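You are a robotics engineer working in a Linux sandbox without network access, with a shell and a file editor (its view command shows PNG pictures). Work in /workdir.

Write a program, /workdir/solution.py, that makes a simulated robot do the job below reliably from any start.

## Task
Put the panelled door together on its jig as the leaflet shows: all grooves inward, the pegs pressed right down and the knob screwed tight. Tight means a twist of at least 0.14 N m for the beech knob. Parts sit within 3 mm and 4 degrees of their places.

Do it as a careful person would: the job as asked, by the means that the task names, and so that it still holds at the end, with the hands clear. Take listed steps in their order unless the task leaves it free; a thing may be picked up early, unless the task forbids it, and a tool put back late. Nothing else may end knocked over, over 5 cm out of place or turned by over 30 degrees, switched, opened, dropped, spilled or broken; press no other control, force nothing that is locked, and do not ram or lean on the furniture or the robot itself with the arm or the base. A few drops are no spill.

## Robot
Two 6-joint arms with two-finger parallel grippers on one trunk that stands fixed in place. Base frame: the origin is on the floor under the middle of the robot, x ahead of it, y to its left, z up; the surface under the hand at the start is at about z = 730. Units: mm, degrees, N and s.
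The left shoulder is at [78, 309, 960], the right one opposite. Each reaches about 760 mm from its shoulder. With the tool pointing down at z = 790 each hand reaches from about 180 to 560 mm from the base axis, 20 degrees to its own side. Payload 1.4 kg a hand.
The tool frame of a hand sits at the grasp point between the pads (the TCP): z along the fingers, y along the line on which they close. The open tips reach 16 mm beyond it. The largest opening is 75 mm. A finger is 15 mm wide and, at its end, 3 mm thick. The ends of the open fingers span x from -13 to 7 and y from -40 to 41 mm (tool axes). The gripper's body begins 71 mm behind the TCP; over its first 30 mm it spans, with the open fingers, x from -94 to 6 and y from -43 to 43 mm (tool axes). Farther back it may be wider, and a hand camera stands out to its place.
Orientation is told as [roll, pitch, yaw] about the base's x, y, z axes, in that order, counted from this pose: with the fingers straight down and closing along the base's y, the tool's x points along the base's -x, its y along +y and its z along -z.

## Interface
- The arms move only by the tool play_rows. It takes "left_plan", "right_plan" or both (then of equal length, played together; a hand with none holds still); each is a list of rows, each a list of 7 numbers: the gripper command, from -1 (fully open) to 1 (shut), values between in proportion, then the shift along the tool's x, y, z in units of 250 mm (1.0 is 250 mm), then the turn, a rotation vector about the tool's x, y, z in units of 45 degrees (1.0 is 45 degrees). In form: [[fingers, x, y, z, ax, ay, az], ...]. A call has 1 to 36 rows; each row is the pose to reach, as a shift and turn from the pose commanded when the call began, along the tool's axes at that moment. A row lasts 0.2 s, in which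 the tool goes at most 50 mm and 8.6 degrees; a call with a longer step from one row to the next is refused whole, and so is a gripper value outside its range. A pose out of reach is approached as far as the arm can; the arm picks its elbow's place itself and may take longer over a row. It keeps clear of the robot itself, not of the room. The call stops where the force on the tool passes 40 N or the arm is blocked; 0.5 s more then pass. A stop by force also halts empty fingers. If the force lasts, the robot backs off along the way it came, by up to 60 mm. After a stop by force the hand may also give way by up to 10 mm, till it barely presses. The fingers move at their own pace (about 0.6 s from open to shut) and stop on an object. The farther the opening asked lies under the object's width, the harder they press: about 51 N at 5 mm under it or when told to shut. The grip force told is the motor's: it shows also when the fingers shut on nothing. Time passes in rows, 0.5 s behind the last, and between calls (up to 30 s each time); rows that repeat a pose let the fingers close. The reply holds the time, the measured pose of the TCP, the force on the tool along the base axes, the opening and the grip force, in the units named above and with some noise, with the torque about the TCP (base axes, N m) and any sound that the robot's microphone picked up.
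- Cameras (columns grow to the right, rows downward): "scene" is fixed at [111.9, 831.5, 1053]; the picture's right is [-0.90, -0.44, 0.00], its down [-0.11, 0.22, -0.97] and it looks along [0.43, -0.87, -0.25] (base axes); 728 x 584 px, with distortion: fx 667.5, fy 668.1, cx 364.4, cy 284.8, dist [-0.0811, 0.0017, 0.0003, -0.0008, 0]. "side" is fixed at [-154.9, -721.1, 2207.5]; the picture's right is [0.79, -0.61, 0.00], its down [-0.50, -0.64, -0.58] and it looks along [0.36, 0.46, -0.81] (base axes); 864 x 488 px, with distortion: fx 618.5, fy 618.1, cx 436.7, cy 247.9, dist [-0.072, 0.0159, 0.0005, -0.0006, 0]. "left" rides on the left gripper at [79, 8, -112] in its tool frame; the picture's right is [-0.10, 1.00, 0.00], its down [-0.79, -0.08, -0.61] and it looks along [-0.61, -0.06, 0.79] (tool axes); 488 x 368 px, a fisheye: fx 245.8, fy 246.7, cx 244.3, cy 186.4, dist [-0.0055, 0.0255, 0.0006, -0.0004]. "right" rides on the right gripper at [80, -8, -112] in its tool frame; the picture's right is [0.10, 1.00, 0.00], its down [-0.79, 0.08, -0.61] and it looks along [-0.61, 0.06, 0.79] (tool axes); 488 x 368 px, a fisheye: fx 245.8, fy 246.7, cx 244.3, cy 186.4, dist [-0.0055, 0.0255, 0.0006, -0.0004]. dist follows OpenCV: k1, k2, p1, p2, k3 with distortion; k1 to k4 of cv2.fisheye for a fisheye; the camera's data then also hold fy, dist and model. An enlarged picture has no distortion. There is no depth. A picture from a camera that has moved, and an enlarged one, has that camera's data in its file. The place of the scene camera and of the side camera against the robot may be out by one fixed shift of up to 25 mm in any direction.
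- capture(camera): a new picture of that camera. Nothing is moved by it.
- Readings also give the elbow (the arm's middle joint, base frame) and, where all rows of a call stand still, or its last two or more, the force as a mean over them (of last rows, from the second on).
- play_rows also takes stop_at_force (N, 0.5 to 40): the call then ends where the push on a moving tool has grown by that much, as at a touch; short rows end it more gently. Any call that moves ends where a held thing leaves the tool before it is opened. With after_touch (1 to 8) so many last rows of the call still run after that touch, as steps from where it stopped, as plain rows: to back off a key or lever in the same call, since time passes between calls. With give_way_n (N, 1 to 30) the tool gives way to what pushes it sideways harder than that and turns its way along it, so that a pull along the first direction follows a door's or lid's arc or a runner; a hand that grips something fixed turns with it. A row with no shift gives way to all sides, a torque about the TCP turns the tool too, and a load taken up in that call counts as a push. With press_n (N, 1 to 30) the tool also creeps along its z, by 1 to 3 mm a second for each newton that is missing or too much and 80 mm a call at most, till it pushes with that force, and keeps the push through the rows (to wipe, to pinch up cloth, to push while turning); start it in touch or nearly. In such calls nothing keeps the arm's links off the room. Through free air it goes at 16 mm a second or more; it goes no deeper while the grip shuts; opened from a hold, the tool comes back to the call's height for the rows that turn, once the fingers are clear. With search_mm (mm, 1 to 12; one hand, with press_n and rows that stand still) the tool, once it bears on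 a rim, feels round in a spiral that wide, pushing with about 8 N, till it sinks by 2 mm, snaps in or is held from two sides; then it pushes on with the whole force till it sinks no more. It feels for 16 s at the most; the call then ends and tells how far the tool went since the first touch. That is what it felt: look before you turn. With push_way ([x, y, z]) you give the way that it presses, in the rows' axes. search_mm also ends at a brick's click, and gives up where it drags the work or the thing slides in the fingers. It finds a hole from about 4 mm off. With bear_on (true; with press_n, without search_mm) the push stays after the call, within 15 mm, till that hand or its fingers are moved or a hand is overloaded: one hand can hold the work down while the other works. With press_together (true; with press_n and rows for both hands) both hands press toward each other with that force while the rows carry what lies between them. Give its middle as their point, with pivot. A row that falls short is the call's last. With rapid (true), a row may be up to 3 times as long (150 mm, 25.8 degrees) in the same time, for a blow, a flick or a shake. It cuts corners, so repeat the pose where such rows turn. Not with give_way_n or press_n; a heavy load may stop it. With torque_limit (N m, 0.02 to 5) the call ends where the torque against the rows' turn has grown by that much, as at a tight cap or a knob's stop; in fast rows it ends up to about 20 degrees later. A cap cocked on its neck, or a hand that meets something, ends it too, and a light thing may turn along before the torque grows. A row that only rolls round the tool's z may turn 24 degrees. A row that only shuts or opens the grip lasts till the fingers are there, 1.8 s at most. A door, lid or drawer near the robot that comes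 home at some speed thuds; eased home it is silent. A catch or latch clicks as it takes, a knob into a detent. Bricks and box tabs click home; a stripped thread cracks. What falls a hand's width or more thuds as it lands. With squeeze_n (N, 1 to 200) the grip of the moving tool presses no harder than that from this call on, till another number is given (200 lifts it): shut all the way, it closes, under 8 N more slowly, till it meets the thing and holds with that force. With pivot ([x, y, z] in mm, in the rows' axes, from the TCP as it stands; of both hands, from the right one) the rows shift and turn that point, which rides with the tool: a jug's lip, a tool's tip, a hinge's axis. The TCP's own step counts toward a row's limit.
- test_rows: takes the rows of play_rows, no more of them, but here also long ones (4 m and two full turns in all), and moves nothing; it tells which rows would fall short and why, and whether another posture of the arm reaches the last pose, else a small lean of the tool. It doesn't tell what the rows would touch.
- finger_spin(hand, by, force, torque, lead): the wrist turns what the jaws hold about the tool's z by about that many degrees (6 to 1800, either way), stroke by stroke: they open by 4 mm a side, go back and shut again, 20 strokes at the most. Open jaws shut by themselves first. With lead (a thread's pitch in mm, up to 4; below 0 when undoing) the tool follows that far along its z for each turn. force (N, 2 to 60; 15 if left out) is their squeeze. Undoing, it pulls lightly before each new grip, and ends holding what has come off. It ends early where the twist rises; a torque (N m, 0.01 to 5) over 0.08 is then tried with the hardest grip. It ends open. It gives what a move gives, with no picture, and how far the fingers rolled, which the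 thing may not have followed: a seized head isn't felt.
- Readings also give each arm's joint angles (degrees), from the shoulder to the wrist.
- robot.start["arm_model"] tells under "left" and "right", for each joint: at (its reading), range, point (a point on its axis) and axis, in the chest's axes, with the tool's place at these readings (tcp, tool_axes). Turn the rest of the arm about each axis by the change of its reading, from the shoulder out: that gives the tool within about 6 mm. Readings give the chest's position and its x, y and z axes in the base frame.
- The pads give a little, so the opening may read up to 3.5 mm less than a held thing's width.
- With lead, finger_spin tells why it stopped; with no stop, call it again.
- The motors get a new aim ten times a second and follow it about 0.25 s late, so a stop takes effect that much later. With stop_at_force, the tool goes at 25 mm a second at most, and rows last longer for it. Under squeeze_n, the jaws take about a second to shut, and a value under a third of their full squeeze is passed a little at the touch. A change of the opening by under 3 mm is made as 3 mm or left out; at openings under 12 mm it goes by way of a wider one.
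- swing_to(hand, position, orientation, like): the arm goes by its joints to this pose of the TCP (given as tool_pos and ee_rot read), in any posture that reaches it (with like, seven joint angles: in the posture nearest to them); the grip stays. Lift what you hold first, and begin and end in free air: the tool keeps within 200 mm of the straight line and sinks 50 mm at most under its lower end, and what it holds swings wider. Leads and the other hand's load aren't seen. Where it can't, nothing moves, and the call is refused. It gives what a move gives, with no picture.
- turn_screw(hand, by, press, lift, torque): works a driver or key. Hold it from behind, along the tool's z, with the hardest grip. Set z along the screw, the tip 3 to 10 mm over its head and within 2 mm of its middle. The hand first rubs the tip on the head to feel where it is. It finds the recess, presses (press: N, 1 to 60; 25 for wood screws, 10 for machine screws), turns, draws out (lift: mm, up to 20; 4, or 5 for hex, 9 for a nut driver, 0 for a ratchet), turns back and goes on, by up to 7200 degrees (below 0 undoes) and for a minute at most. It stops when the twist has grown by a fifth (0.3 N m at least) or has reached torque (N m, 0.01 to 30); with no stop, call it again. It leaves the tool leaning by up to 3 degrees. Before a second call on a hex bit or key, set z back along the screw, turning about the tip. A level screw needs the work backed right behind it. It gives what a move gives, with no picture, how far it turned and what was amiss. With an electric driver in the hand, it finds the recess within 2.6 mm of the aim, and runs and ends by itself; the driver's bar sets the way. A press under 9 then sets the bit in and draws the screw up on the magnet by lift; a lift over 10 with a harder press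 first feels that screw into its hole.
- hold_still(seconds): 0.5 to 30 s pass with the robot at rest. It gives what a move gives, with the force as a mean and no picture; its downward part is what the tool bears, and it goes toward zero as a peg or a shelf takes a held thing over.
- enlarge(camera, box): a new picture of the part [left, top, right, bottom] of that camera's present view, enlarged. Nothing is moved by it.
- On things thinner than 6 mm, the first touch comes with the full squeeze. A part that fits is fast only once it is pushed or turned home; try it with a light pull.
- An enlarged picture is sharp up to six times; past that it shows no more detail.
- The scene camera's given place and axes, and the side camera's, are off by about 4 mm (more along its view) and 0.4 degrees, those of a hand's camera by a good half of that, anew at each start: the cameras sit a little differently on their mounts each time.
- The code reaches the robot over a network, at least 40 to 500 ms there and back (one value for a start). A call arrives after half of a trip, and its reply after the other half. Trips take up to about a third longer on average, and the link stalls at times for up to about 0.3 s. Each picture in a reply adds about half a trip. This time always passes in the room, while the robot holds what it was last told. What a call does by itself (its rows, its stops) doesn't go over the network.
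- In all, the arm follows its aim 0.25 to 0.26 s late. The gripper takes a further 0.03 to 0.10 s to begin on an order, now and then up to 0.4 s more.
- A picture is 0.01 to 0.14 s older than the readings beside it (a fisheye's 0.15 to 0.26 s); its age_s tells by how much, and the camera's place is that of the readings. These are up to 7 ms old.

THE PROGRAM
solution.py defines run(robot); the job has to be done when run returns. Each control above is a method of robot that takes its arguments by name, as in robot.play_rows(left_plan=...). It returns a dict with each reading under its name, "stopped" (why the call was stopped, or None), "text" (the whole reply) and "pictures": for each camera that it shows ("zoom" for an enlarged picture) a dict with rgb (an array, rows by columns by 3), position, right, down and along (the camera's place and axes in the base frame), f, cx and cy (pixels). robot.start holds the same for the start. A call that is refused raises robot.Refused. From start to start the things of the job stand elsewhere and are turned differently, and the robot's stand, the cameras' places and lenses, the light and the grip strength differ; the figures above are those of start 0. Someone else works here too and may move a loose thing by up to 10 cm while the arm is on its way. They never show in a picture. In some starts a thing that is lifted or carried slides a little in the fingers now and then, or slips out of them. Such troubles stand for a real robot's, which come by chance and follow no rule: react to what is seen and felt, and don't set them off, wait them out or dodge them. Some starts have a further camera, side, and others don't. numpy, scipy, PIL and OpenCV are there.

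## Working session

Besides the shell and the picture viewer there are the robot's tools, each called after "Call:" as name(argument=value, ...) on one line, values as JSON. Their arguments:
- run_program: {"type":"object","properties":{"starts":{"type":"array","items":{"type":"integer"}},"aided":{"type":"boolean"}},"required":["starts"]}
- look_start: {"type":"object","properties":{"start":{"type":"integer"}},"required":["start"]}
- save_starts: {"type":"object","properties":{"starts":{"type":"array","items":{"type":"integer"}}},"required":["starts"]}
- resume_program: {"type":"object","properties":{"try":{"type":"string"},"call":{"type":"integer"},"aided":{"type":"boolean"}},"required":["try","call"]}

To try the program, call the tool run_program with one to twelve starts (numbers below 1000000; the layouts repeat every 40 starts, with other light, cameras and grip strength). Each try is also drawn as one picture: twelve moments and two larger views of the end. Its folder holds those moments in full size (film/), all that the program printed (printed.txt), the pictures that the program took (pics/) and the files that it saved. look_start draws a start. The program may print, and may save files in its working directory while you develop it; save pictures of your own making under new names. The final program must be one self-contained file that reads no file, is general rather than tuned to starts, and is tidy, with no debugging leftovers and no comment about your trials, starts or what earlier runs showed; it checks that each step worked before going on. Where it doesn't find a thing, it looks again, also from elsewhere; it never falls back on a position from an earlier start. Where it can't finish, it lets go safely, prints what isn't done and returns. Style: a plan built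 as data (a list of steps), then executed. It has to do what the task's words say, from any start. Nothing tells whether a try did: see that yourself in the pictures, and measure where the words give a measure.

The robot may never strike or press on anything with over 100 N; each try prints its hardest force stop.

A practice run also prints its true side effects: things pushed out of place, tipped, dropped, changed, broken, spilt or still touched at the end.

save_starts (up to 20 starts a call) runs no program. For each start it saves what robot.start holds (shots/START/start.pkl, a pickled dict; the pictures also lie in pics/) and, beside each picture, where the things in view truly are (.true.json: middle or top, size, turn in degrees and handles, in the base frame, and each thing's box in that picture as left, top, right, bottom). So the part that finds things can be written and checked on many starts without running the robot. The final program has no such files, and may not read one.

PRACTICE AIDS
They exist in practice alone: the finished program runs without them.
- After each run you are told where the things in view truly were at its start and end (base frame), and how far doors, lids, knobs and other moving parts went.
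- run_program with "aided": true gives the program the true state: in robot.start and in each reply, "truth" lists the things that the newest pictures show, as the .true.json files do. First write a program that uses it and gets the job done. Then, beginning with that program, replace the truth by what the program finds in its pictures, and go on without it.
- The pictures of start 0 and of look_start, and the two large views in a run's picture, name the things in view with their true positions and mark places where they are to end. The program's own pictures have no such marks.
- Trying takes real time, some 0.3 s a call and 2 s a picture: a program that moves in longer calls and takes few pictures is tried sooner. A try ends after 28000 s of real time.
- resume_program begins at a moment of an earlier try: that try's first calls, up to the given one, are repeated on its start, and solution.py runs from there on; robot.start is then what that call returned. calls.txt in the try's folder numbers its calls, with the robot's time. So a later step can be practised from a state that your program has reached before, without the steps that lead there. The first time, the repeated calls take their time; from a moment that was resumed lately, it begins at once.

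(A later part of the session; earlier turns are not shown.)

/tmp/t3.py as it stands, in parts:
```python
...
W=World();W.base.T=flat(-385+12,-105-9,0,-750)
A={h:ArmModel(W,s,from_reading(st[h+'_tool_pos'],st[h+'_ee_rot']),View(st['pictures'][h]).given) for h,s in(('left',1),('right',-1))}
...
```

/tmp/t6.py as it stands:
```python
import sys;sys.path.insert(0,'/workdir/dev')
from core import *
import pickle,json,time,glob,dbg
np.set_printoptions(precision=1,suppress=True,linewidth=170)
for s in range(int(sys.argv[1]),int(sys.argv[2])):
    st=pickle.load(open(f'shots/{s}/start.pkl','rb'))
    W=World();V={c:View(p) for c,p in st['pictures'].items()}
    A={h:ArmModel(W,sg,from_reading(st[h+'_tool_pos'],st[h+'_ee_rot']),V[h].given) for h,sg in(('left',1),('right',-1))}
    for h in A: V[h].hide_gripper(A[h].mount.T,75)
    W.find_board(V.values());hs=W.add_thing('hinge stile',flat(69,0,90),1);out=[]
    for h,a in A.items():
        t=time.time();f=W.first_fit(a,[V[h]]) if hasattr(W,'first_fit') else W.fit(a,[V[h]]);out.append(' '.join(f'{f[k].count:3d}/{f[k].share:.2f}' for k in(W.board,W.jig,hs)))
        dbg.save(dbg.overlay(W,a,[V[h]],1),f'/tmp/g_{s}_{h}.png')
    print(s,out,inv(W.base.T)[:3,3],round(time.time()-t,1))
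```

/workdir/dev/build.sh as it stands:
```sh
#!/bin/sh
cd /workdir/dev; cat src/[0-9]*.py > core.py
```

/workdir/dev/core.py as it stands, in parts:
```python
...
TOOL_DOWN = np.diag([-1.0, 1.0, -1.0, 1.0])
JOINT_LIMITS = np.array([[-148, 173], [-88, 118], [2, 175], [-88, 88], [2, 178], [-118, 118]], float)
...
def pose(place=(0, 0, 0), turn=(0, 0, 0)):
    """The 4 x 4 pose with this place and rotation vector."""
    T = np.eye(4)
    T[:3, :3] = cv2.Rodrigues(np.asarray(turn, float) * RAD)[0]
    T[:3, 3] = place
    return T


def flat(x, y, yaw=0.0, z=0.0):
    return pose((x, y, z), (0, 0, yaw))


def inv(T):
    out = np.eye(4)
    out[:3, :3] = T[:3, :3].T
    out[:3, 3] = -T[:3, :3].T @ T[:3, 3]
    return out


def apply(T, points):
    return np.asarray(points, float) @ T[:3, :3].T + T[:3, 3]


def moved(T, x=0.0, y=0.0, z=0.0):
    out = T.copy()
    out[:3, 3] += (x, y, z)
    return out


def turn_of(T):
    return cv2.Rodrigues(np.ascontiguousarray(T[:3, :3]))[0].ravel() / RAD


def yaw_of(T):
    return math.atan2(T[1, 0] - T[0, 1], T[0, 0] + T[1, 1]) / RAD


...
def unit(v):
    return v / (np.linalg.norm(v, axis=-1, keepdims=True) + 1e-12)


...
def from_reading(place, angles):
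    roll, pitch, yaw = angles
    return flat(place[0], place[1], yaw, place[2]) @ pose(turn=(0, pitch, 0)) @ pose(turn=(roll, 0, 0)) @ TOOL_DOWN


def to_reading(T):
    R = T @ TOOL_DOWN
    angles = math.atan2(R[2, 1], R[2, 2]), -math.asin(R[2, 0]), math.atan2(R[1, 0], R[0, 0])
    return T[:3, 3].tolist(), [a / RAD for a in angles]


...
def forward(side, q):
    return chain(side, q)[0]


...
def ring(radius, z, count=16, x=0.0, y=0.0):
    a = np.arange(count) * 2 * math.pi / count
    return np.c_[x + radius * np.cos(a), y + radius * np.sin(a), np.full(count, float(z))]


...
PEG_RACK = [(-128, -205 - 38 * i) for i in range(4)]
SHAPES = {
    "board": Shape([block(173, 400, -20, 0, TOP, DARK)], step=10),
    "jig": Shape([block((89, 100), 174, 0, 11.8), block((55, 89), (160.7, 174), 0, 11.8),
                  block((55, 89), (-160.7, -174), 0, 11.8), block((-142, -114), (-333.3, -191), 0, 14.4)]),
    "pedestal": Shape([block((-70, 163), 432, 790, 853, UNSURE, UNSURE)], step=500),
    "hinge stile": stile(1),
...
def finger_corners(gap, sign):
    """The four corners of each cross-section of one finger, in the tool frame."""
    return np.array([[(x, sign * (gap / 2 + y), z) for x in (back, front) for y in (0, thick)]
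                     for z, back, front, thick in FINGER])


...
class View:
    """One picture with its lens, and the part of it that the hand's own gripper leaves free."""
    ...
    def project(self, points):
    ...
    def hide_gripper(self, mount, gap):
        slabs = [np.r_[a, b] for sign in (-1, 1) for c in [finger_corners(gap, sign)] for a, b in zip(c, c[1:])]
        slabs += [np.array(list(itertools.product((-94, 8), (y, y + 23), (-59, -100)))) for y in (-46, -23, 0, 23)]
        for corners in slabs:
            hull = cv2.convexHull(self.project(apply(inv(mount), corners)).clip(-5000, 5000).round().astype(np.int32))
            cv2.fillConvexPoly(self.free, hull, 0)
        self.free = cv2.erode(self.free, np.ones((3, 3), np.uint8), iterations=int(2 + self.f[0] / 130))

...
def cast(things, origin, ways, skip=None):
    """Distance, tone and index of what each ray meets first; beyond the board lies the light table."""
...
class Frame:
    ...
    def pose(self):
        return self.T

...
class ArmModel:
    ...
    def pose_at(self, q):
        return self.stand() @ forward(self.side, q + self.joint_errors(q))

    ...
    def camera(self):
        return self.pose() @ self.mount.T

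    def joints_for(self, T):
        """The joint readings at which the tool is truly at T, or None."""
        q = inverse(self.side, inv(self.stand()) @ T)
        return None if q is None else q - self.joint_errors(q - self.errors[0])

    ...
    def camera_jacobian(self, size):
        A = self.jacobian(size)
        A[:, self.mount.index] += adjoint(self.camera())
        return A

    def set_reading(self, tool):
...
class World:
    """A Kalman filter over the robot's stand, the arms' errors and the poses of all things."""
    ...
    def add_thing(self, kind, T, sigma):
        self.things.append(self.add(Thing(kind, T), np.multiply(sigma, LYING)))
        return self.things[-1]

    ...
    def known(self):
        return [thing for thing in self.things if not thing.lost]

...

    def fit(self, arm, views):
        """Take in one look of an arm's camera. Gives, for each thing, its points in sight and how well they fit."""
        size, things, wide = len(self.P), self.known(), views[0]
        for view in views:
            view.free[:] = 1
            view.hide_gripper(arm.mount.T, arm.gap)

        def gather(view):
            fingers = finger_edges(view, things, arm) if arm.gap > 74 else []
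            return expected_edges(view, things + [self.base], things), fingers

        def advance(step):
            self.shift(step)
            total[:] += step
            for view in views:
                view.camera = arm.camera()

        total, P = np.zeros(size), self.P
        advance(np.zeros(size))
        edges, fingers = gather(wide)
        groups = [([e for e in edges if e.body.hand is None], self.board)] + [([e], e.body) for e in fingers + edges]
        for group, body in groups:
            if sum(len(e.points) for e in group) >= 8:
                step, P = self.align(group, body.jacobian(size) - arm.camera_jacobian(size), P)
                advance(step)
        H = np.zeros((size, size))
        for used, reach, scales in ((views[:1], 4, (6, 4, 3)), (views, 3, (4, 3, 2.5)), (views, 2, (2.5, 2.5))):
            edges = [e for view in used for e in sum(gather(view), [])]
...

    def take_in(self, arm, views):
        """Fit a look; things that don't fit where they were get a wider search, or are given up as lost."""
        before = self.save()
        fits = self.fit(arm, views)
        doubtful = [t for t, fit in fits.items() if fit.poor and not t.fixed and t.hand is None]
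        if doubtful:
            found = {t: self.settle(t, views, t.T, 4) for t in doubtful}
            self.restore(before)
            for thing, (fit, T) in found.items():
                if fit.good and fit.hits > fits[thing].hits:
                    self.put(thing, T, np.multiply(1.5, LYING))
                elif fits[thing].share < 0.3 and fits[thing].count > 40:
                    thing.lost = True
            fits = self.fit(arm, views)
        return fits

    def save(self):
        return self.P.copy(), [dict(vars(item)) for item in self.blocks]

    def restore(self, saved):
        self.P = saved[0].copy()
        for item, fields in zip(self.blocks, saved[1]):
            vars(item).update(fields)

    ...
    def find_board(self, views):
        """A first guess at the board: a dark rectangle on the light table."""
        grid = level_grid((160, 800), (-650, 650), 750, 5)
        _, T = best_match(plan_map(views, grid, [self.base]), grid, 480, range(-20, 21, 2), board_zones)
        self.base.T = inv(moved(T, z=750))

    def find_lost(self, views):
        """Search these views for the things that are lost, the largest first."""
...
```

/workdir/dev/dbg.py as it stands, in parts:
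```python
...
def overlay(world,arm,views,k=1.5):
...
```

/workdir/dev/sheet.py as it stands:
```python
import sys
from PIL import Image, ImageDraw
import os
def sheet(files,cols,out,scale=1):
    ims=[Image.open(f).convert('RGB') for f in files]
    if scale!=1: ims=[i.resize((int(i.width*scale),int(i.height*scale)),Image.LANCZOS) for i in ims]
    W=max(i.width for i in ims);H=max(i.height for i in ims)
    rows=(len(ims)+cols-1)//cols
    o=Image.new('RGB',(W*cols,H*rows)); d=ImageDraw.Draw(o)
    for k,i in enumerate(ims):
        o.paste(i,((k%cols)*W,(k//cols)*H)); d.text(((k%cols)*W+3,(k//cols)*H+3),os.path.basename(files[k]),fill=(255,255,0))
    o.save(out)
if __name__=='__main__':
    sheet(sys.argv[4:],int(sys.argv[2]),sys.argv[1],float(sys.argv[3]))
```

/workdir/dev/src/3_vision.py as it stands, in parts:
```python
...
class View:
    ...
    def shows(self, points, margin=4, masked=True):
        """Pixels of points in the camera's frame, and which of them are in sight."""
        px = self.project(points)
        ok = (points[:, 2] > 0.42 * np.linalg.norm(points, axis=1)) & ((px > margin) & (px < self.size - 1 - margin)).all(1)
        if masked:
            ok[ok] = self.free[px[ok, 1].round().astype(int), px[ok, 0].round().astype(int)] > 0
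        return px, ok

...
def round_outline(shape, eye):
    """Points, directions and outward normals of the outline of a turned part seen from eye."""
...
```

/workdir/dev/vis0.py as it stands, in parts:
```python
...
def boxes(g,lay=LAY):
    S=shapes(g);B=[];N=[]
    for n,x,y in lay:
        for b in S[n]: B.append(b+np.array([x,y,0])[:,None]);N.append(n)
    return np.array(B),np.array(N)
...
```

```bash
cd /workdir/dev/src; python3 - <<'E'
s=open('4_filter.py').read()
s=s.replace("def fit(self, arm, views):","def fit(self, arm, views, offset=(0, 0)):").replace('''        advance(np.zeros(size))
''','''        A = arm.camera_jacobian(size)[:2]
        advance(P @ A.T @ np.linalg.solve(A @ P @ A.T, offset))
''').replace('''Gives, for each thing, its points in sight and how well they fit."""''','''The search starts offset by so many mm. Gives each thing's agreement."""''')
s=s.replace('''    def take_in(self''','''    def first_fit(self, arm, views):
        """Fit an arm's first look, searching from several offsets. Tells whether the jig was recognised."""
        before, results = self.save(), []
        for offset in itertools.product((0, -30, 30), (0, -40, 40)):
            fits = self.fit(arm, views, offset)
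            results.append((sum(fit.hits - 0.5 * fit.count for fit in fits.values()), offset))
            self.restore(before)
        fits = self.fit(arm, views, max(results)[1])
        found = fits[self.jig].count > 30 and fits[self.jig].share > 0.8 and fits[self.board].hits > 35
        if not found:
            self.restore(before)
        return found

    def take_in(self''')
open('4_filter.py','w').write(s)
E
cat > 5_arm.py <<'E'

# ------------------------------------------------------------------ moving an arm

# The joints stick by about this many degrees. A fading shake of that size lets them settle on their aim.
STICTION = np.array([0.3, 0.72, -0.6, 0.6, 0.66, 0.52])
SETTLING_BIAS = np.array([-0.05, 0.02, 0.15, -0.05, -0.06, -0.08])
PARKED = (270, 420, 1000)


class Trouble(Exception):
    """A step did not go as planned."""


def hand_points(gap):
    """Points on the fingers, the gripper's body and the camera, in the tool frame, with a radius each."""
    points = []
    for sign in (-1, 1):
        sections = finger_corners(gap, sign)
        for a, b in zip(sections, sections[1:]):
            for corners in np.linspace(a, b, 2, endpoint=False):
                count = 2 + int((corners[2, 0] - corners[0, 0]) / 14)
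                points += [np.linspace(corners[k], corners[k + 2], count) for k in (0, 1)]
    fingers = np.concatenate(points)
    body = np.array(list(itertools.product((-94, -60, -26, 8), (-45, 0, 45), (-60, -100))))
    balls = np.array([(79, 0, -118, 28), (45, 0, -118, 12), (-44, 0, -130, 32), (-44, 0, -180, 38), (-44, 0, -240, 45)])
    return np.r_[fingers, body, balls[:, :3]], np.r_[np.zeros(len(fingers)), np.full(len(body), 3), balls[:, 3]]


def distances(shape, T, points):
    """Signed distance of each point to a shape at pose T."""
    p = apply(inv(T), points)[:, None]
    beyond = np.maximum(shape.boxes[:, :, 0] - p, p - shape.boxes[:, :, 1])
    return (np.linalg.norm(np.maximum(beyond, 0), axis=2) + np.minimum(beyond.max(2), 0)).min(1)


def blend(A, B, count):
    """Poses on the straight way from A (left out) to B."""
    turn = turn_of(inv(A) @ B)
    out = []
    for s in np.arange(1, count + 1) / count:
        T = A @ pose(turn=turn * s)
        T[:3, 3] = A[:3, 3] + s * (B[:3, 3] - A[:3, 3])
        out.append(T)
    return out


def rows_between(A, B, mm, degrees):
    return max(1, math.ceil(max(np.linalg.norm(A[:3, 3] - B[:3, 3]) / mm, np.linalg.norm(turn_of(inv(A) @ B)) / degrees)))


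class Arm(ArmModel):
    """One arm: its moves, its looks and what it may bump into."""

    def __init__(self, robot, world, name):
        start = robot.start
        tool = from_reading(start[name + "_tool_pos"], start[name + "_ee_rot"])
        super().__init__(world, 1 if name == "left" else -1, tool, View(start["pictures"][name]).given)
        self.robot, self.name = robot, name
        self.command, self.grip, self.load, self.reply = None, -1.0, None, start

    # -- what is possible

    def reach(self, T, margin=2.0):
        """Joint readings for T if the arm can comfortably get there, else None."""
        q = self.joints_for(T)
        if q is not None and q[2] > 24 and (q > JOINT_LIMITS[:, 0] + margin).all() and (q < JOINT_LIMITS[:, 1] - margin).all():
            return q
        return None

    def room(self, points, radii, things):
        """The least distance of these balls from the pedestal, the leaflet and the things, given as (shape, pose)."""
        x, y, z = points.T
        leaflet = np.maximum(0.89 * (196 + 0.51 * z - x), np.maximum(np.abs(y) - 400, z - 260))
        least = min((leaflet - radii).min(), (distances(SHAPES["pedestal"], self.world.base.T, points) - radii).min() - 4)
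        low = z - radii < 60
        for shape, T in things:
            if low.any() and np.linalg.norm(points[low] - T[:3, 3], axis=1).min() < shape.length + shape.width:
                least = min(least, (distances(shape, T, points[low]) - radii[low]).min())
        return least

    def clearance(self, T, gap, things):
        points, radii = hand_points(gap)
        return self.room(apply(T, points), radii, things)

    def obstacles(self, *but):
        return [(t.shape, t.T) for t in self.world.known() if t.hand is None and t is not self.world.board and t not in but]

    def carried_points(self):
        points, radii = hand_points(self.gap)
        if self.load is not None:
            points = np.r_[points, apply(self.load.T, self.load.shape.edges[::2])]
        return points, np.pad(radii, (0, len(points) - len(radii)))

    # -- the robot's calls

    def note(self, reply):
        self.reply, self.gap = reply, reply[self.name + "_finger_gap"]
        self.set_reading(from_reading(reply[self.name + "_tool_pos"], reply[self.name + "_ee_rot"]))
        return reply

    def play(self, joints, **options):
        """Run through these joint positions, a row each. After a stop, the aim is no longer known."""
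        if self.command is None:
            self.resume()
        poses, last = [], self.command
        for q in joints:
            T = forward(self.side, q)
            poses += blend(last, T, rows_between(last, T, 45, 8))
            last = T
        for k in range(0, len(poses), 36):
            steps = [inv(self.command) @ T for T in poses[k:k + 36]]
            self.command = self.command @ steps[-1]
            if self.send([(D[:3, 3], turn_of(D)) for D in steps], **options)["stopped"]:
                self.command = None
                raise Trouble(f"the {self.name} arm was stopped: {self.reply['stopped']}")

    def send(self, steps, **options):
        rows = [[self.grip, *(np.divide(shift, 250).tolist()), *(np.divide(turn, 45).tolist())] for shift, turn in steps]
        return self.note(self.robot.play_rows(**{self.name + "_plan": rows}, **options))

    def resume(self):
        """Make the arm's aim known again, by aiming at where it stands."""
        T = forward(self.side, self.q)
        place, angles = to_reading(T)
        self.note(self.robot.swing_to(hand=self.name, position=place, orientation=angles))
        self.command = T

    def set_gap(self, gap, **options):
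        self.grip = float(np.clip(1 - gap / 37.5, -1, 1))
        self.send([(np.zeros(3), np.zeros(3))] * 2, **options)

    # -- moves in the board's frame

    def line(self, A, B, mm):
        joints = [self.joints_for(T) for T in blend(A, B, rows_between(A, B, mm, mm / 2.5))]
        if any(q is None for q in joints):
            raise Trouble(f"the {self.name} arm can't reach that far")
        return joints

    def shaken(self, q, rows=10, size=2.4):
        return [q - SETTLING_BIAS + STICTION * a * (-1) ** k for k, a in enumerate(np.linspace(size, 0.7, rows))] + [q - SETTLING_BIAS]

    def slide(self, T, mm=6.0):
        """Go straight to T, so many mm a row."""
        self.play(self.line(self.pose(), T, mm) + [self.joints_for(T)])

    def settle(self, T, tolerance=1.0, tries=3, lead=()):
        """Come to rest at T. Gives the error that is left, in mm."""
        q, trim = self.line(T, T, 1)[0], np.zeros(6)
        for _ in range(tries):
            self.play([*lead, *self.shaken(q + trim)])
            error = np.linalg.norm(self.pose()[:3, 3] - T[:3, 3])
            if error < tolerance:
                break
            trim, lead = (trim + 0.7 * (q - self.q)).clip(-1, 1), ()
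        return error

    def raised(self, T, height, points):
        """T lifted till the lowest of these points is that high, and drawn in toward the shoulder if it must be."""
        up = moved(T, z=max(0.0, height - apply(T, points)[:, 2].min()))
        inward = unit((self.world.base.T @ self.shoulder)[:2, 3] - T[:2, 3])
        return next((U for back in range(0, 60, 4) for U in [moved(up, *(back * inward))] if self.reach(U, 0) is not None), None)

    def route(self, T):
        """Joint positions that lead to T: straight up, across by the joints as low as is clear, straight down."""
        here, (points, radii), things = self.pose(), self.carried_points(), self.obstacles()
        best = None
        for height in (16, 34, 50, 75, 110, 150):
            start, end = self.raised(here, height, points), self.raised(T, height, points)
            if start is None or end is None:
                continue
            q0, q1 = self.joints_for(start), self.joints_for(end)
            count = max(rows_between(start, end, 22, 6), math.ceil(np.abs(q1 - q0).max() / 7))
            across = [q0 + (q1 - q0) * (0.5 - 0.5 * math.cos(s)) for s in np.linspace(0, math.pi, math.ceil(1.25 * count) + 1)]
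            placed = [apply(self.pose_at(q), points) for q in across]
            least = [min(self.room(p, radii, things), p[:, 2].min()) for p in placed]
            spare = min(np.subtract(least, np.minimum(11, np.linspace(least[0], least[-1], len(least)) + 3 * (height > 40))))
            spare = min(spare, min(least) - (11 if height < 40 else 0))
            if best is None or spare > best[0]:
                best = spare, self.line(here, start, 10) + across + [q1] + self.line(end, T, 8)
            if spare > -3.5 * (height > 40):
                return best[1]
        if best is None or best[0] < -8:
            raise Trouble(f"the {self.name} arm finds no clear way")
        return best[1]

    def travel(self, T):
        self.play(self.route(T) + [self.joints_for(T)])

    def park(self):
        T = self.world.base.T @ moved(TOOL_DOWN, PARKED[0], PARKED[1] * self.side, PARKED[2])
        if np.linalg.norm(self.pose()[:3, 3] - T[:3, 3]) > 50:
            self.travel(T)

    # -- looking

    def shoot(self, details=()):
        """A picture of the hand's camera, and enlarged ones around these points."""
        wide = View(self.robot.capture(camera=self.name)["pictures"][self.name])
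        self.set_reading(wide.given @ inv(self.given_mount))
        views = [wide]
        for point in details:
            px = wide.project(apply(inv(self.camera()), [point]))[0]
            corner = (px - 100).clip(0, wide.size - 200).round().astype(int).tolist()
            reply = self.robot.enlarge(camera=self.name, box=corner + [c + 200 for c in corner])
            views.append(View(reply["pictures"]["zoom"]))
        return views

    def look(self, *details):
        self.views = self.shoot(details)
        return self.world.take_in(self, self.views)

    def viewpoint(self, point, distance, yaws):
        """The best tool pose from which the camera sees this point clear of the fingers, with its cost."""
        options = []
        for (rank, yaw), pitch, lean in itertools.product(enumerate(yaws), (10, 0, -12, -25), (0, -15, 15)):
            T = flat(0, 0, yaw) @ pose(turn=(0, pitch, 0)) @ pose(turn=(lean, 0, 0)) @ TOOL_DOWN
            T[:3, 3] = point - apply(T, self.mount.T[:3, 3] + distance * unit(np.array([-0.25, 0, 1])))
            q = self.reach(T, 6)
            eye = apply(T, self.mount.T[:3, 3])
            if q is not None and q[2] > 40 and self.clearance(T, 75, self.obstacles()) > 15:
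                hidden = cast([self.world.base], eye, unit(point + ring(25, 0, 4) - eye))[2].max() >= 0
                options.append((rank + abs(pitch - 5) / 8 + abs(lean) / 6 + abs(q[0] - 15) / 25 + 20 * hidden, T))
        return min(options, key=lambda option: option[0], default=(math.inf, None))

E
cat > 6_job.py <<'E'

# ------------------------------------------------------------------ the job

KIT = ["knob stile", "middle rail", "end rail", "end rail", "long muntin", "short muntin",
       "long panel", "long panel", "short panel", "short panel", "knob"]


class Job:
    def __init__(self, robot):
        self.robot, self.world = robot, World()
        self.arms = [Arm(robot, self.world, name) for name in ("left", "right")]

    def use(self, arm):
        """Give this arm the board for itself."""
        for other in self.arms:
            if other is not arm:
                other.park()
        return arm

    def inspect(self, point, distance=200, yaws=(0, 90, -90), details=()):
        """Look at a point with whichever hand sees it best."""
        point = np.asarray(point, float)
        options = [(*arm.viewpoint(point, distance, yaws), arm) for arm in self.arms]
        _, T, arm = min(options, key=lambda option: option[0])
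        if T is None:
            raise Trouble("no hand can see that place")
        self.use(arm).travel(T)
        return arm, arm.look(*details)

    def find_jig(self):
        world = self.world
        views = {name: View(picture) for name, picture in self.robot.start["pictures"].items()}
        for arm in self.arms:
            views[arm.name].hide_gripper(arm.mount.T, arm.gap)
        world.find_board(views.values())
        world.add_thing("hinge stile", flat(69, 0, 90), 1)
        for arm in self.arms:
            look = [views[arm.name]]
            for y in (100, 0, 200, None):
                if world.first_fit(arm, look):
                    break
                T = None if y is None else arm.viewpoint(np.array([30, y * arm.side, 0]), 370, (0, 45, -45))[1]
                if T is None:
                    raise Trouble("the jig was not found")
                self.use(arm).travel(T)
                look = arm.shoot()
        for kind in KIT:
            world.add_thing(kind, np.eye(4), 0).lost = True
        for x, y in PEG_RACK:
            world.add_thing("peg", flat(x, y, 0, 2), 0.7)

    def search(self, near=(0, 300)):
        """Look over the board, from that place outward, till every part is found."""
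        spots = sorted(((0, y) for y in (295, 100, -100, -295)), key=lambda spot: abs(spot[1] - near[1]))
        views = []
        for (x, y), distance, yaws in [(spot, 310, (90, -90, 0)) for spot in spots] + [(spot, 270, (0, 45, -45)) for spot in spots]:
            if not any(thing.lost for thing in self.world.things):
                return
            arm, _ = self.inspect((x, y, 10), distance, yaws)
            views += arm.views
            self.world.find_lost(views[-2:])
        missing = [thing.kind for thing in self.world.things if thing.lost]
        if missing:
            raise Trouble("not found: " + ", ".join(missing))

E
cd /workdir; cat > dev/harness.py <<'E'
"""Development wrapper: logs calls, saves overlays and snapshots for resume_program."""
import os,sys,time,pickle,copy
os.environ.setdefault('OMP_NUM_THREADS','1')
import numpy as np
import core,dbg
from core import *
np.set_printoptions(precision=2,suppress=True,linewidth=200)
class Tap:
    def __init__(s,robot): s.r=robot;s.start=robot.start;s.Refused=robot.Refused;s.n=0;s.t=0;s.log=[];s.truth=robot.start.get('truth')
    def __getattr__(s,k):
        f=getattr(s.r,k)
        def g(**kw):
            s.n+=1;r=f(**kw);s.t=r.get('time',s.t)
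            if r.get('truth'): s.truth=r['truth']
            s.log.append((s.n,k,kw,{a:b for a,b in r.items() if a!='pictures'}))
            if r.get('stopped') or 'sound' in str(r.get('text','')).lower() or 'heard' in str(r.get('text','')).lower(): print('   !!',s.n,k,r.get('stopped'),[l for l in r['text'].split('\n') if 'sound' in l.lower() or 'heard' in l.lower()])
            return r
        return g
TAP=None
def say(*a): print(f'[{TAP.n} {TAP.t:.0f}s]',*a,flush=True)
def ab(k): return ''.join(w[0] for w in k.split())
def fmt(T): return '(%.2f %.2f %.2f | %.2f %.2f %.2f)'%(*T[:3,3],*turn_of(T@flat(0,0,-yaw_of(T)))[:2],yaw_of(T))
def dump(job,name):
    objs=[job]+job.arms;keep=[o.robot for o in objs];rep=[(a.reply,getattr(a,'views',None)) for a in job.arms];ed=job.world.__dict__.pop('edges',None)
    for o in objs: o.robot=None
    for a in job.arms: a.reply={k:v for k,v in a.reply.items() if k!='pictures'};a.views=None
    sh={t:t.shape for t in job.world.things}
    for t in sh: t.shape=None
    pickle.dump(job,open(name,'wb'))
    for t in sh: t.shape=sh[t]
    for o,k in zip(objs,keep): o.robot=k
    for a,(r,v) in zip(job.arms,rep): a.reply,a.views=r,v
    job.world.edges=ed
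def snap(job,tag=''):
    dump(job,f'snap_{TAP.n}.pkl');say('SNAP',tag)
def load(path,robot=None):
    job=pickle.load(open(path,'rb'))
    for o in [job]+job.arms: o.robot=robot
    for t in job.world.things: t.shape=SHAPES[t.kind]
    return job
VERBOSE=True;OVERLAY=True
_look=core.Arm.look
def look(self,*d):
    T0=self.pose();f=_look(self,*d);D=self.pose()[:3,3]-T0[:3,3]
    bad=' '.join(f'{ab(k.kind)}:{v.count}/{v.share:.2f}/{v.worst:.1f}' for k,v in f.items() if v.count>15 and (v.share<.8 or v.worst<.6 or k is self.load) and k.kind!='board')
    if VERBOSE: say('  look',self.name[0],'tool',fmt(self.pose()@TOOL_DOWN),'corr',D,bad,('load '+fmt(self.load.pose())) if self.load else '')
    if OVERLAY: dbg.save(dbg.overlay(self.world,self,self.views,1.3),f'look_{TAP.n:04d}.jpg')
    return f
core.Arm.look=look
def tap(robot,n=0):
    global TAP
    TAP=Tap(robot);TAP.n=n;return TAP
def finish():
    pickle.dump(TAP.log,open('log.pkl','wb'))
def things(job):
    for t in job.world.things[2:]: print('  ',t.kind,'LOST' if t.lost else fmt(t.pose()))
E
dev/build.sh; cat > solution.py <<'E'
import sys;sys.path.insert(0,'/workdir/dev')
from harness import *
def run(robot):
    r=tap(robot);job=Job(r)
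    try:
        job.find_jig();say('jig',fmt(inv(job.world.base.T)));job.search();things(job);snap(job,'survey')
    finally: finish()
E
sed -i 's/f=W.first_fit(a,\[V\[h\]\]) if hasattr(W,.first_fit.) else W.fit(a,\[V\[h\]\])/print(W.first_fit(a,[V[h]]),end=" ");f=W.fit(a,[V[h]])/' /tmp/t6.py; python3 /tmp/t6.py 24 25;python3 /tmp/t6.py 37 38
```

```text
True True 24 ['112/0.44  89/0.88 109/0.67', '129/0.82 105/0.91  64/0.92'] [481.3 -57.4 749.2] 1.1
False True 37 ['129/0.47 101/1.00 116/0.62', '189/0.41 183/0.97 109/0.95'] [387.4 -38.3 750.6] 1.3
```

Call:
run_program(starts=[8,5])

```text
start 8: the program ran to its end; ended at 71 s after 15 calls; force stops 0; side effects: none; picture: runs/011_start8/film.png
truly, at the start (base frame, mm): knob stile middle [582.0, 55.0, 766.0], turned -90.0 degrees; end rail middle [497.0, 277.0, 760.0], turned -90.0 degrees; end rail middle [497.0, 417.0, 760.0], turned -90.0 degrees; middle rail middle [497.0, 347.0, 760.0], turned -90.0 degrees; long muntin middle [359.0, 345.0, 760.0], turned -90.0 degrees; short muntin middle [297.0, 325.0, 760.0], turned -90.0 degrees; long panel middle [563.0, -230.0, 759.0], turned -90.0 degrees; short panel middle [387.0, -177.0, 759.0], turned -90.0 degrees; long panel middle [476.0, -230.0, 759.0], turned -90.0 degrees; short panel middle [387.0, -294.0, 759.0], turned -90.0 degrees; walnut peg middle [307.0, -150.0, 769.0], turned -90.0 degrees; walnut peg middle [307.0, -188.0, 769.0], turned -90.0 degrees; walnut peg middle [307.0, -226.0, 769.0], turned -90.0 degrees; walnut peg middle [307.0, -264.0, 769.0], turned -90.0 degrees; beech knob middle [307.0, -317.0, 765.0], turned -90.0 degrees; door jig board middle [435.0, 55.0, 747.0], turned -90.0 degrees
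truly, at the end (base frame, mm): knob stile middle [582.0, 55.0, 766.0], turned -90.0 degrees; end rail middle [497.0, 277.0, 760.0], turned -90.0 degrees; end rail middle [497.0, 417.0, 760.0], turned -90.0 degrees; middle rail middle [497.0, 347.0, 760.0], turned -90.0 degrees; long muntin middle [359.0, 345.0, 760.0], turned -90.0 degrees; short muntin middle [297.0, 325.0, 760.0], turned -90.0 degrees; long panel middle [563.0, -230.0, 759.0], turned -90.0 degrees; short panel middle [387.0, -177.0, 759.0], turned -90.0 degrees; long panel middle [476.0, -230.0, 759.0], turned -90.0 degrees; short panel middle [387.0, -294.0, 759.0], turned -90.0 degrees; walnut peg middle [307.0, -150.0, 769.0], turned -90.0 degrees; walnut peg middle [307.0, -188.0, 769.0], turned -90.0 degrees; walnut peg middle [307.0, -226.0, 769.0], turned -90.0 degrees; walnut peg middle [307.0, -264.0, 769.0], turned -90.0 degrees; beech knob middle [307.0, -317.0, 765.0], turned -90.0 degrees; hinge stile middle [504.0, 55.0, 760.0], turned -90.0 degrees
[0 0s] jig (434.65 56.05 749.79 | 0.00 -0.00 0.16)
[5 14s]   look l tool (5.48 303.61 204.65 | -0.33 0.43 90.08) corr [-0.21  3.42  3.94]  
[7 29s]   look l tool (9.84 107.15 200.27 | -0.34 0.14 89.82) corr [ 0.75  2.25 -1.03] hs:57/0.74/0.7 lp:50/0.84/0.5 
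[10 48s]   look r tool (-9.92 -140.80 197.60 | 11.52 -0.38 89.31) corr [-0.65 -1.85 -0.07] hs:108/0.68/0.6 
[12 57s]   look r tool (-6.26 -284.30 196.44 | 0.67 0.76 90.15) corr [0.3  3.66 0.79]  
[15 71s]   look l tool (12.23 288.88 163.01 | -0.15 0.22 -0.29) corr [0.63 1.1  0.35]  
   hinge stile (68.38 -0.11 0.00 | 0.00 0.00 90.01)
   knob stile (147.15 -0.65 0.00 | 0.00 0.00 90.16)
   middle rail (61.92 292.16 0.00 | 0.00 0.00 -0.03)
   end rail (61.79 221.99 0.00 | 0.00 0.00 -0.06)
   end rail (61.62 362.63 0.00 | 0.00 0.00 0.06)
   long muntin (-76.07 290.30 0.00 | 0.00 0.00 89.98)
   short muntin (-138.38 270.42 0.00 | 0.00 0.00 90.04)
   long panel (41.24 -285.07 0.00 | 0.00 0.00 89.91)
   long panel (127.74 -285.16 0.00 | 0.00 0.00 90.04)
   short panel (-48.21 -232.21 0.00 | 0.00 0.00 90.18)
   short panel (-48.15 -349.39 0.00 | 0.00 0.00 89.99)
   knob (-129.50 -371.83 0.00 | 0.00 0.00 1.98)
   peg (-127.74 -204.89 2.00 | 0.00 0.00 -0.01)
   peg (-127.98 -242.95 2.00 | 0.00 0.00 -0.01)
   peg (-127.94 -280.97 2.00 | 0.00 0.00 -0.00)
   peg (-128.20 -319.06 2.00 | 0.00 0.00 -0.00)
[15 71s] SNAP survey

start 5: the program crashed; ended at 103 s after 23 calls; force stops 0; side effects: none; picture: runs/011_start5/film.png
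truly, at the start (base frame, mm): knob stile middle [482.0, -45.0, 766.0], turned -90.0 degrees; end rail middle [397.0, 177.0, 760.0], turned -90.0 degrees; end rail middle [397.0, 317.0, 760.0], turned -90.0 degrees; middle rail middle [397.0, 247.0, 760.0], turned -90.0 degrees; long muntin middle [259.0, 245.0, 760.0], turned -90.0 degrees; short muntin middle [197.0, 225.0, 760.0], turned -90.0 degrees; long panel middle [463.0, -330.0, 759.0], turned -90.0 degrees; short panel middle [287.0, -277.0, 759.0], turned -90.0 degrees; long panel middle [376.0, -330.0, 759.0], turned -90.0 degrees; short panel middle [287.0, -394.0, 759.0], turned -90.0 degrees; walnut peg middle [207.0, -250.0, 769.0], turned -90.0 degrees; walnut peg middle [207.0, -288.0, 769.0], turned -90.0 degrees; walnut peg middle [207.0, -326.0, 769.0], turned -90.0 degrees; walnut peg middle [207.0, -364.0, 769.0], turned -90.0 degrees; beech knob middle [207.0, -417.0, 765.0], turned -90.0 degrees; door jig board middle [335.0, -45.0, 747.0], turned -90.0 degrees
truly, at the end (base frame, mm): knob stile middle [482.0, -45.0, 766.0], turned -90.0 degrees; end rail middle [397.0, 177.0, 760.0], turned -90.0 degrees; end rail middle [397.0, 317.0, 760.0], turned -90.0 degrees; middle rail middle [397.0, 247.0, 760.0], turned -90.0 degrees; long muntin middle [259.0, 245.0, 760.0], turned -90.0 degrees; short muntin middle [197.0, 225.0, 760.0], turned -90.0 degrees; long panel middle [463.0, -330.0, 759.0], turned -90.0 degrees; short panel middle [287.0, -277.0, 759.0], turned -90.0 degrees; long panel middle [376.0, -330.0, 759.0], turned -90.0 degrees; short panel middle [287.0, -394.0, 759.0], turned -90.0 degrees; walnut peg middle [207.0, -250.0, 769.0], turned -90.0 degrees; walnut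 peg middle [207.0, -288.0, 769.0], turned -90.0 degrees; walnut peg middle [207.0, -326.0, 769.0], turned -90.0 degrees; walnut peg middle [207.0, -364.0, 769.0], turned -90.0 degrees; beech knob middle [207.0, -417.0, 765.0], turned -90.0 degrees; hinge stile middle [404.0, -45.0, 760.0], turned -90.0 degrees
[0 0s] jig (344.81 -48.29 751.64 | 0.00 0.00 0.00)
[5 13s]   look l tool (9.73 298.83 197.94 | -0.04 0.04 89.43) corr [0.96 0.38 0.43]  
[8 33s]   look l tool (-9.81 96.79 200.46 | -0.28 0.04 -88.91) corr [-0.81 -1.37  0.02] hs:112/0.78/0.7 
[11 52s]   look r tool (-10.33 -103.70 198.07 | -0.51 0.63 89.29) corr [-0.65 -3.5  -1.86] hs:112/0.76/0.8 p:23/0.70/0.7 
[13 59s]   look r tool (-6.70 -256.43 196.74 | -9.27 -0.21 90.39) corr [1.1  1.22 0.85]  
[16 74s]   look l tool (12.42 291.66 165.37 | -0.88 -1.26 -0.59) corr [-3.39  2.86  1.35] lp:49/0.69/0.1 
[18 81s]   look l tool (13.29 94.67 161.19 | 0.02 -0.28 -0.10) corr [ 0.26 -0.   -0.1 ] sp:64/0.75/0.4 
[21 97s]   look r tool (38.07 -96.12 158.98 | -0.58 9.57 -0.01) corr [ 0.66 -0.61 -0.26]  
[23 102s]   look r tool (39.40 -280.79 154.17 | 0.55 10.10 -0.03) corr [1.89 2.56 0.28]  
Traceback (most recent call last):
  File "solution.py", line 6, in run
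    job.find_jig();say('jig',fmt(inv(job.world.base.T)));job.search();things(job);snap(job,'survey')
                                                         ~~~~~~~~~~^^
  File "/workdir/dev/core.py", line 1133, in search
    raise Trouble("not found: " + ", ".join(missing))
core.Trouble: not found: knob
```

```bash
cd /workdir; wc -l dev/src/*; cat > /tmp/t7.py <<'E'
import sys;sys.path.insert(0,'/workdir/dev')
exec(open('/tmp/t3.py').read().split('for e in log:')[0])
ims=[]
for e in log:
    if e['hand']=='left' and e['tag']!='a': continue
    a=A[e['hand']];views=[View(p) for p in e['pics']];a.set_reading(views[0].given@inv(a.given_mount));W.take_in(a,views)
    k=[t for t in W.things if t.kind=='knob'][0]
    for v in views:
        px,ok=v.shows(apply(inv(v.camera)@k.T,[(0,0,15)]))
        if ok[0] and e['hand']=='right':
            s=6*246/v.f[0];M=np.array([[s,0,200-s*px[0,0]],[0,s,200-s*px[0,1]]]);im=cv2.warpAffine(v.rgb,M,(400,400),flags=cv2.INTER_CUBIC)
            for p in v.project(apply(inv(v.camera)@k.T,round_outline(k.shape,apply(inv(k.T),v.camera[:3,3]))[0])): cv2.circle(im,tuple(map(int,M@[*p,1])),1,(0,255,0),-1)
            ims.append(im)
ims=(ims+[0*ims[0]]*8)[:8]
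dbg.save(np.vstack([np.hstack(ims[:4]),np.hstack(ims[4:])]),'/tmp/o.png')
E
python3 /tmp/t7.py; cd runs/011_start5; python3 ../../dev/sheet.py /tmp/o2.png 2 1 look_0008.jpg look_0013.jpg look_0018.jpg look_0023.jpg
```

```text
  130 dev/src/1_geometry.py
  108 dev/src/2_shapes.py
  275 dev/src/3_vision.py
  331 dev/src/4_filter.py
  225 dev/src/5_arm.py
   65 dev/src/6_job.py
 1134 total
```

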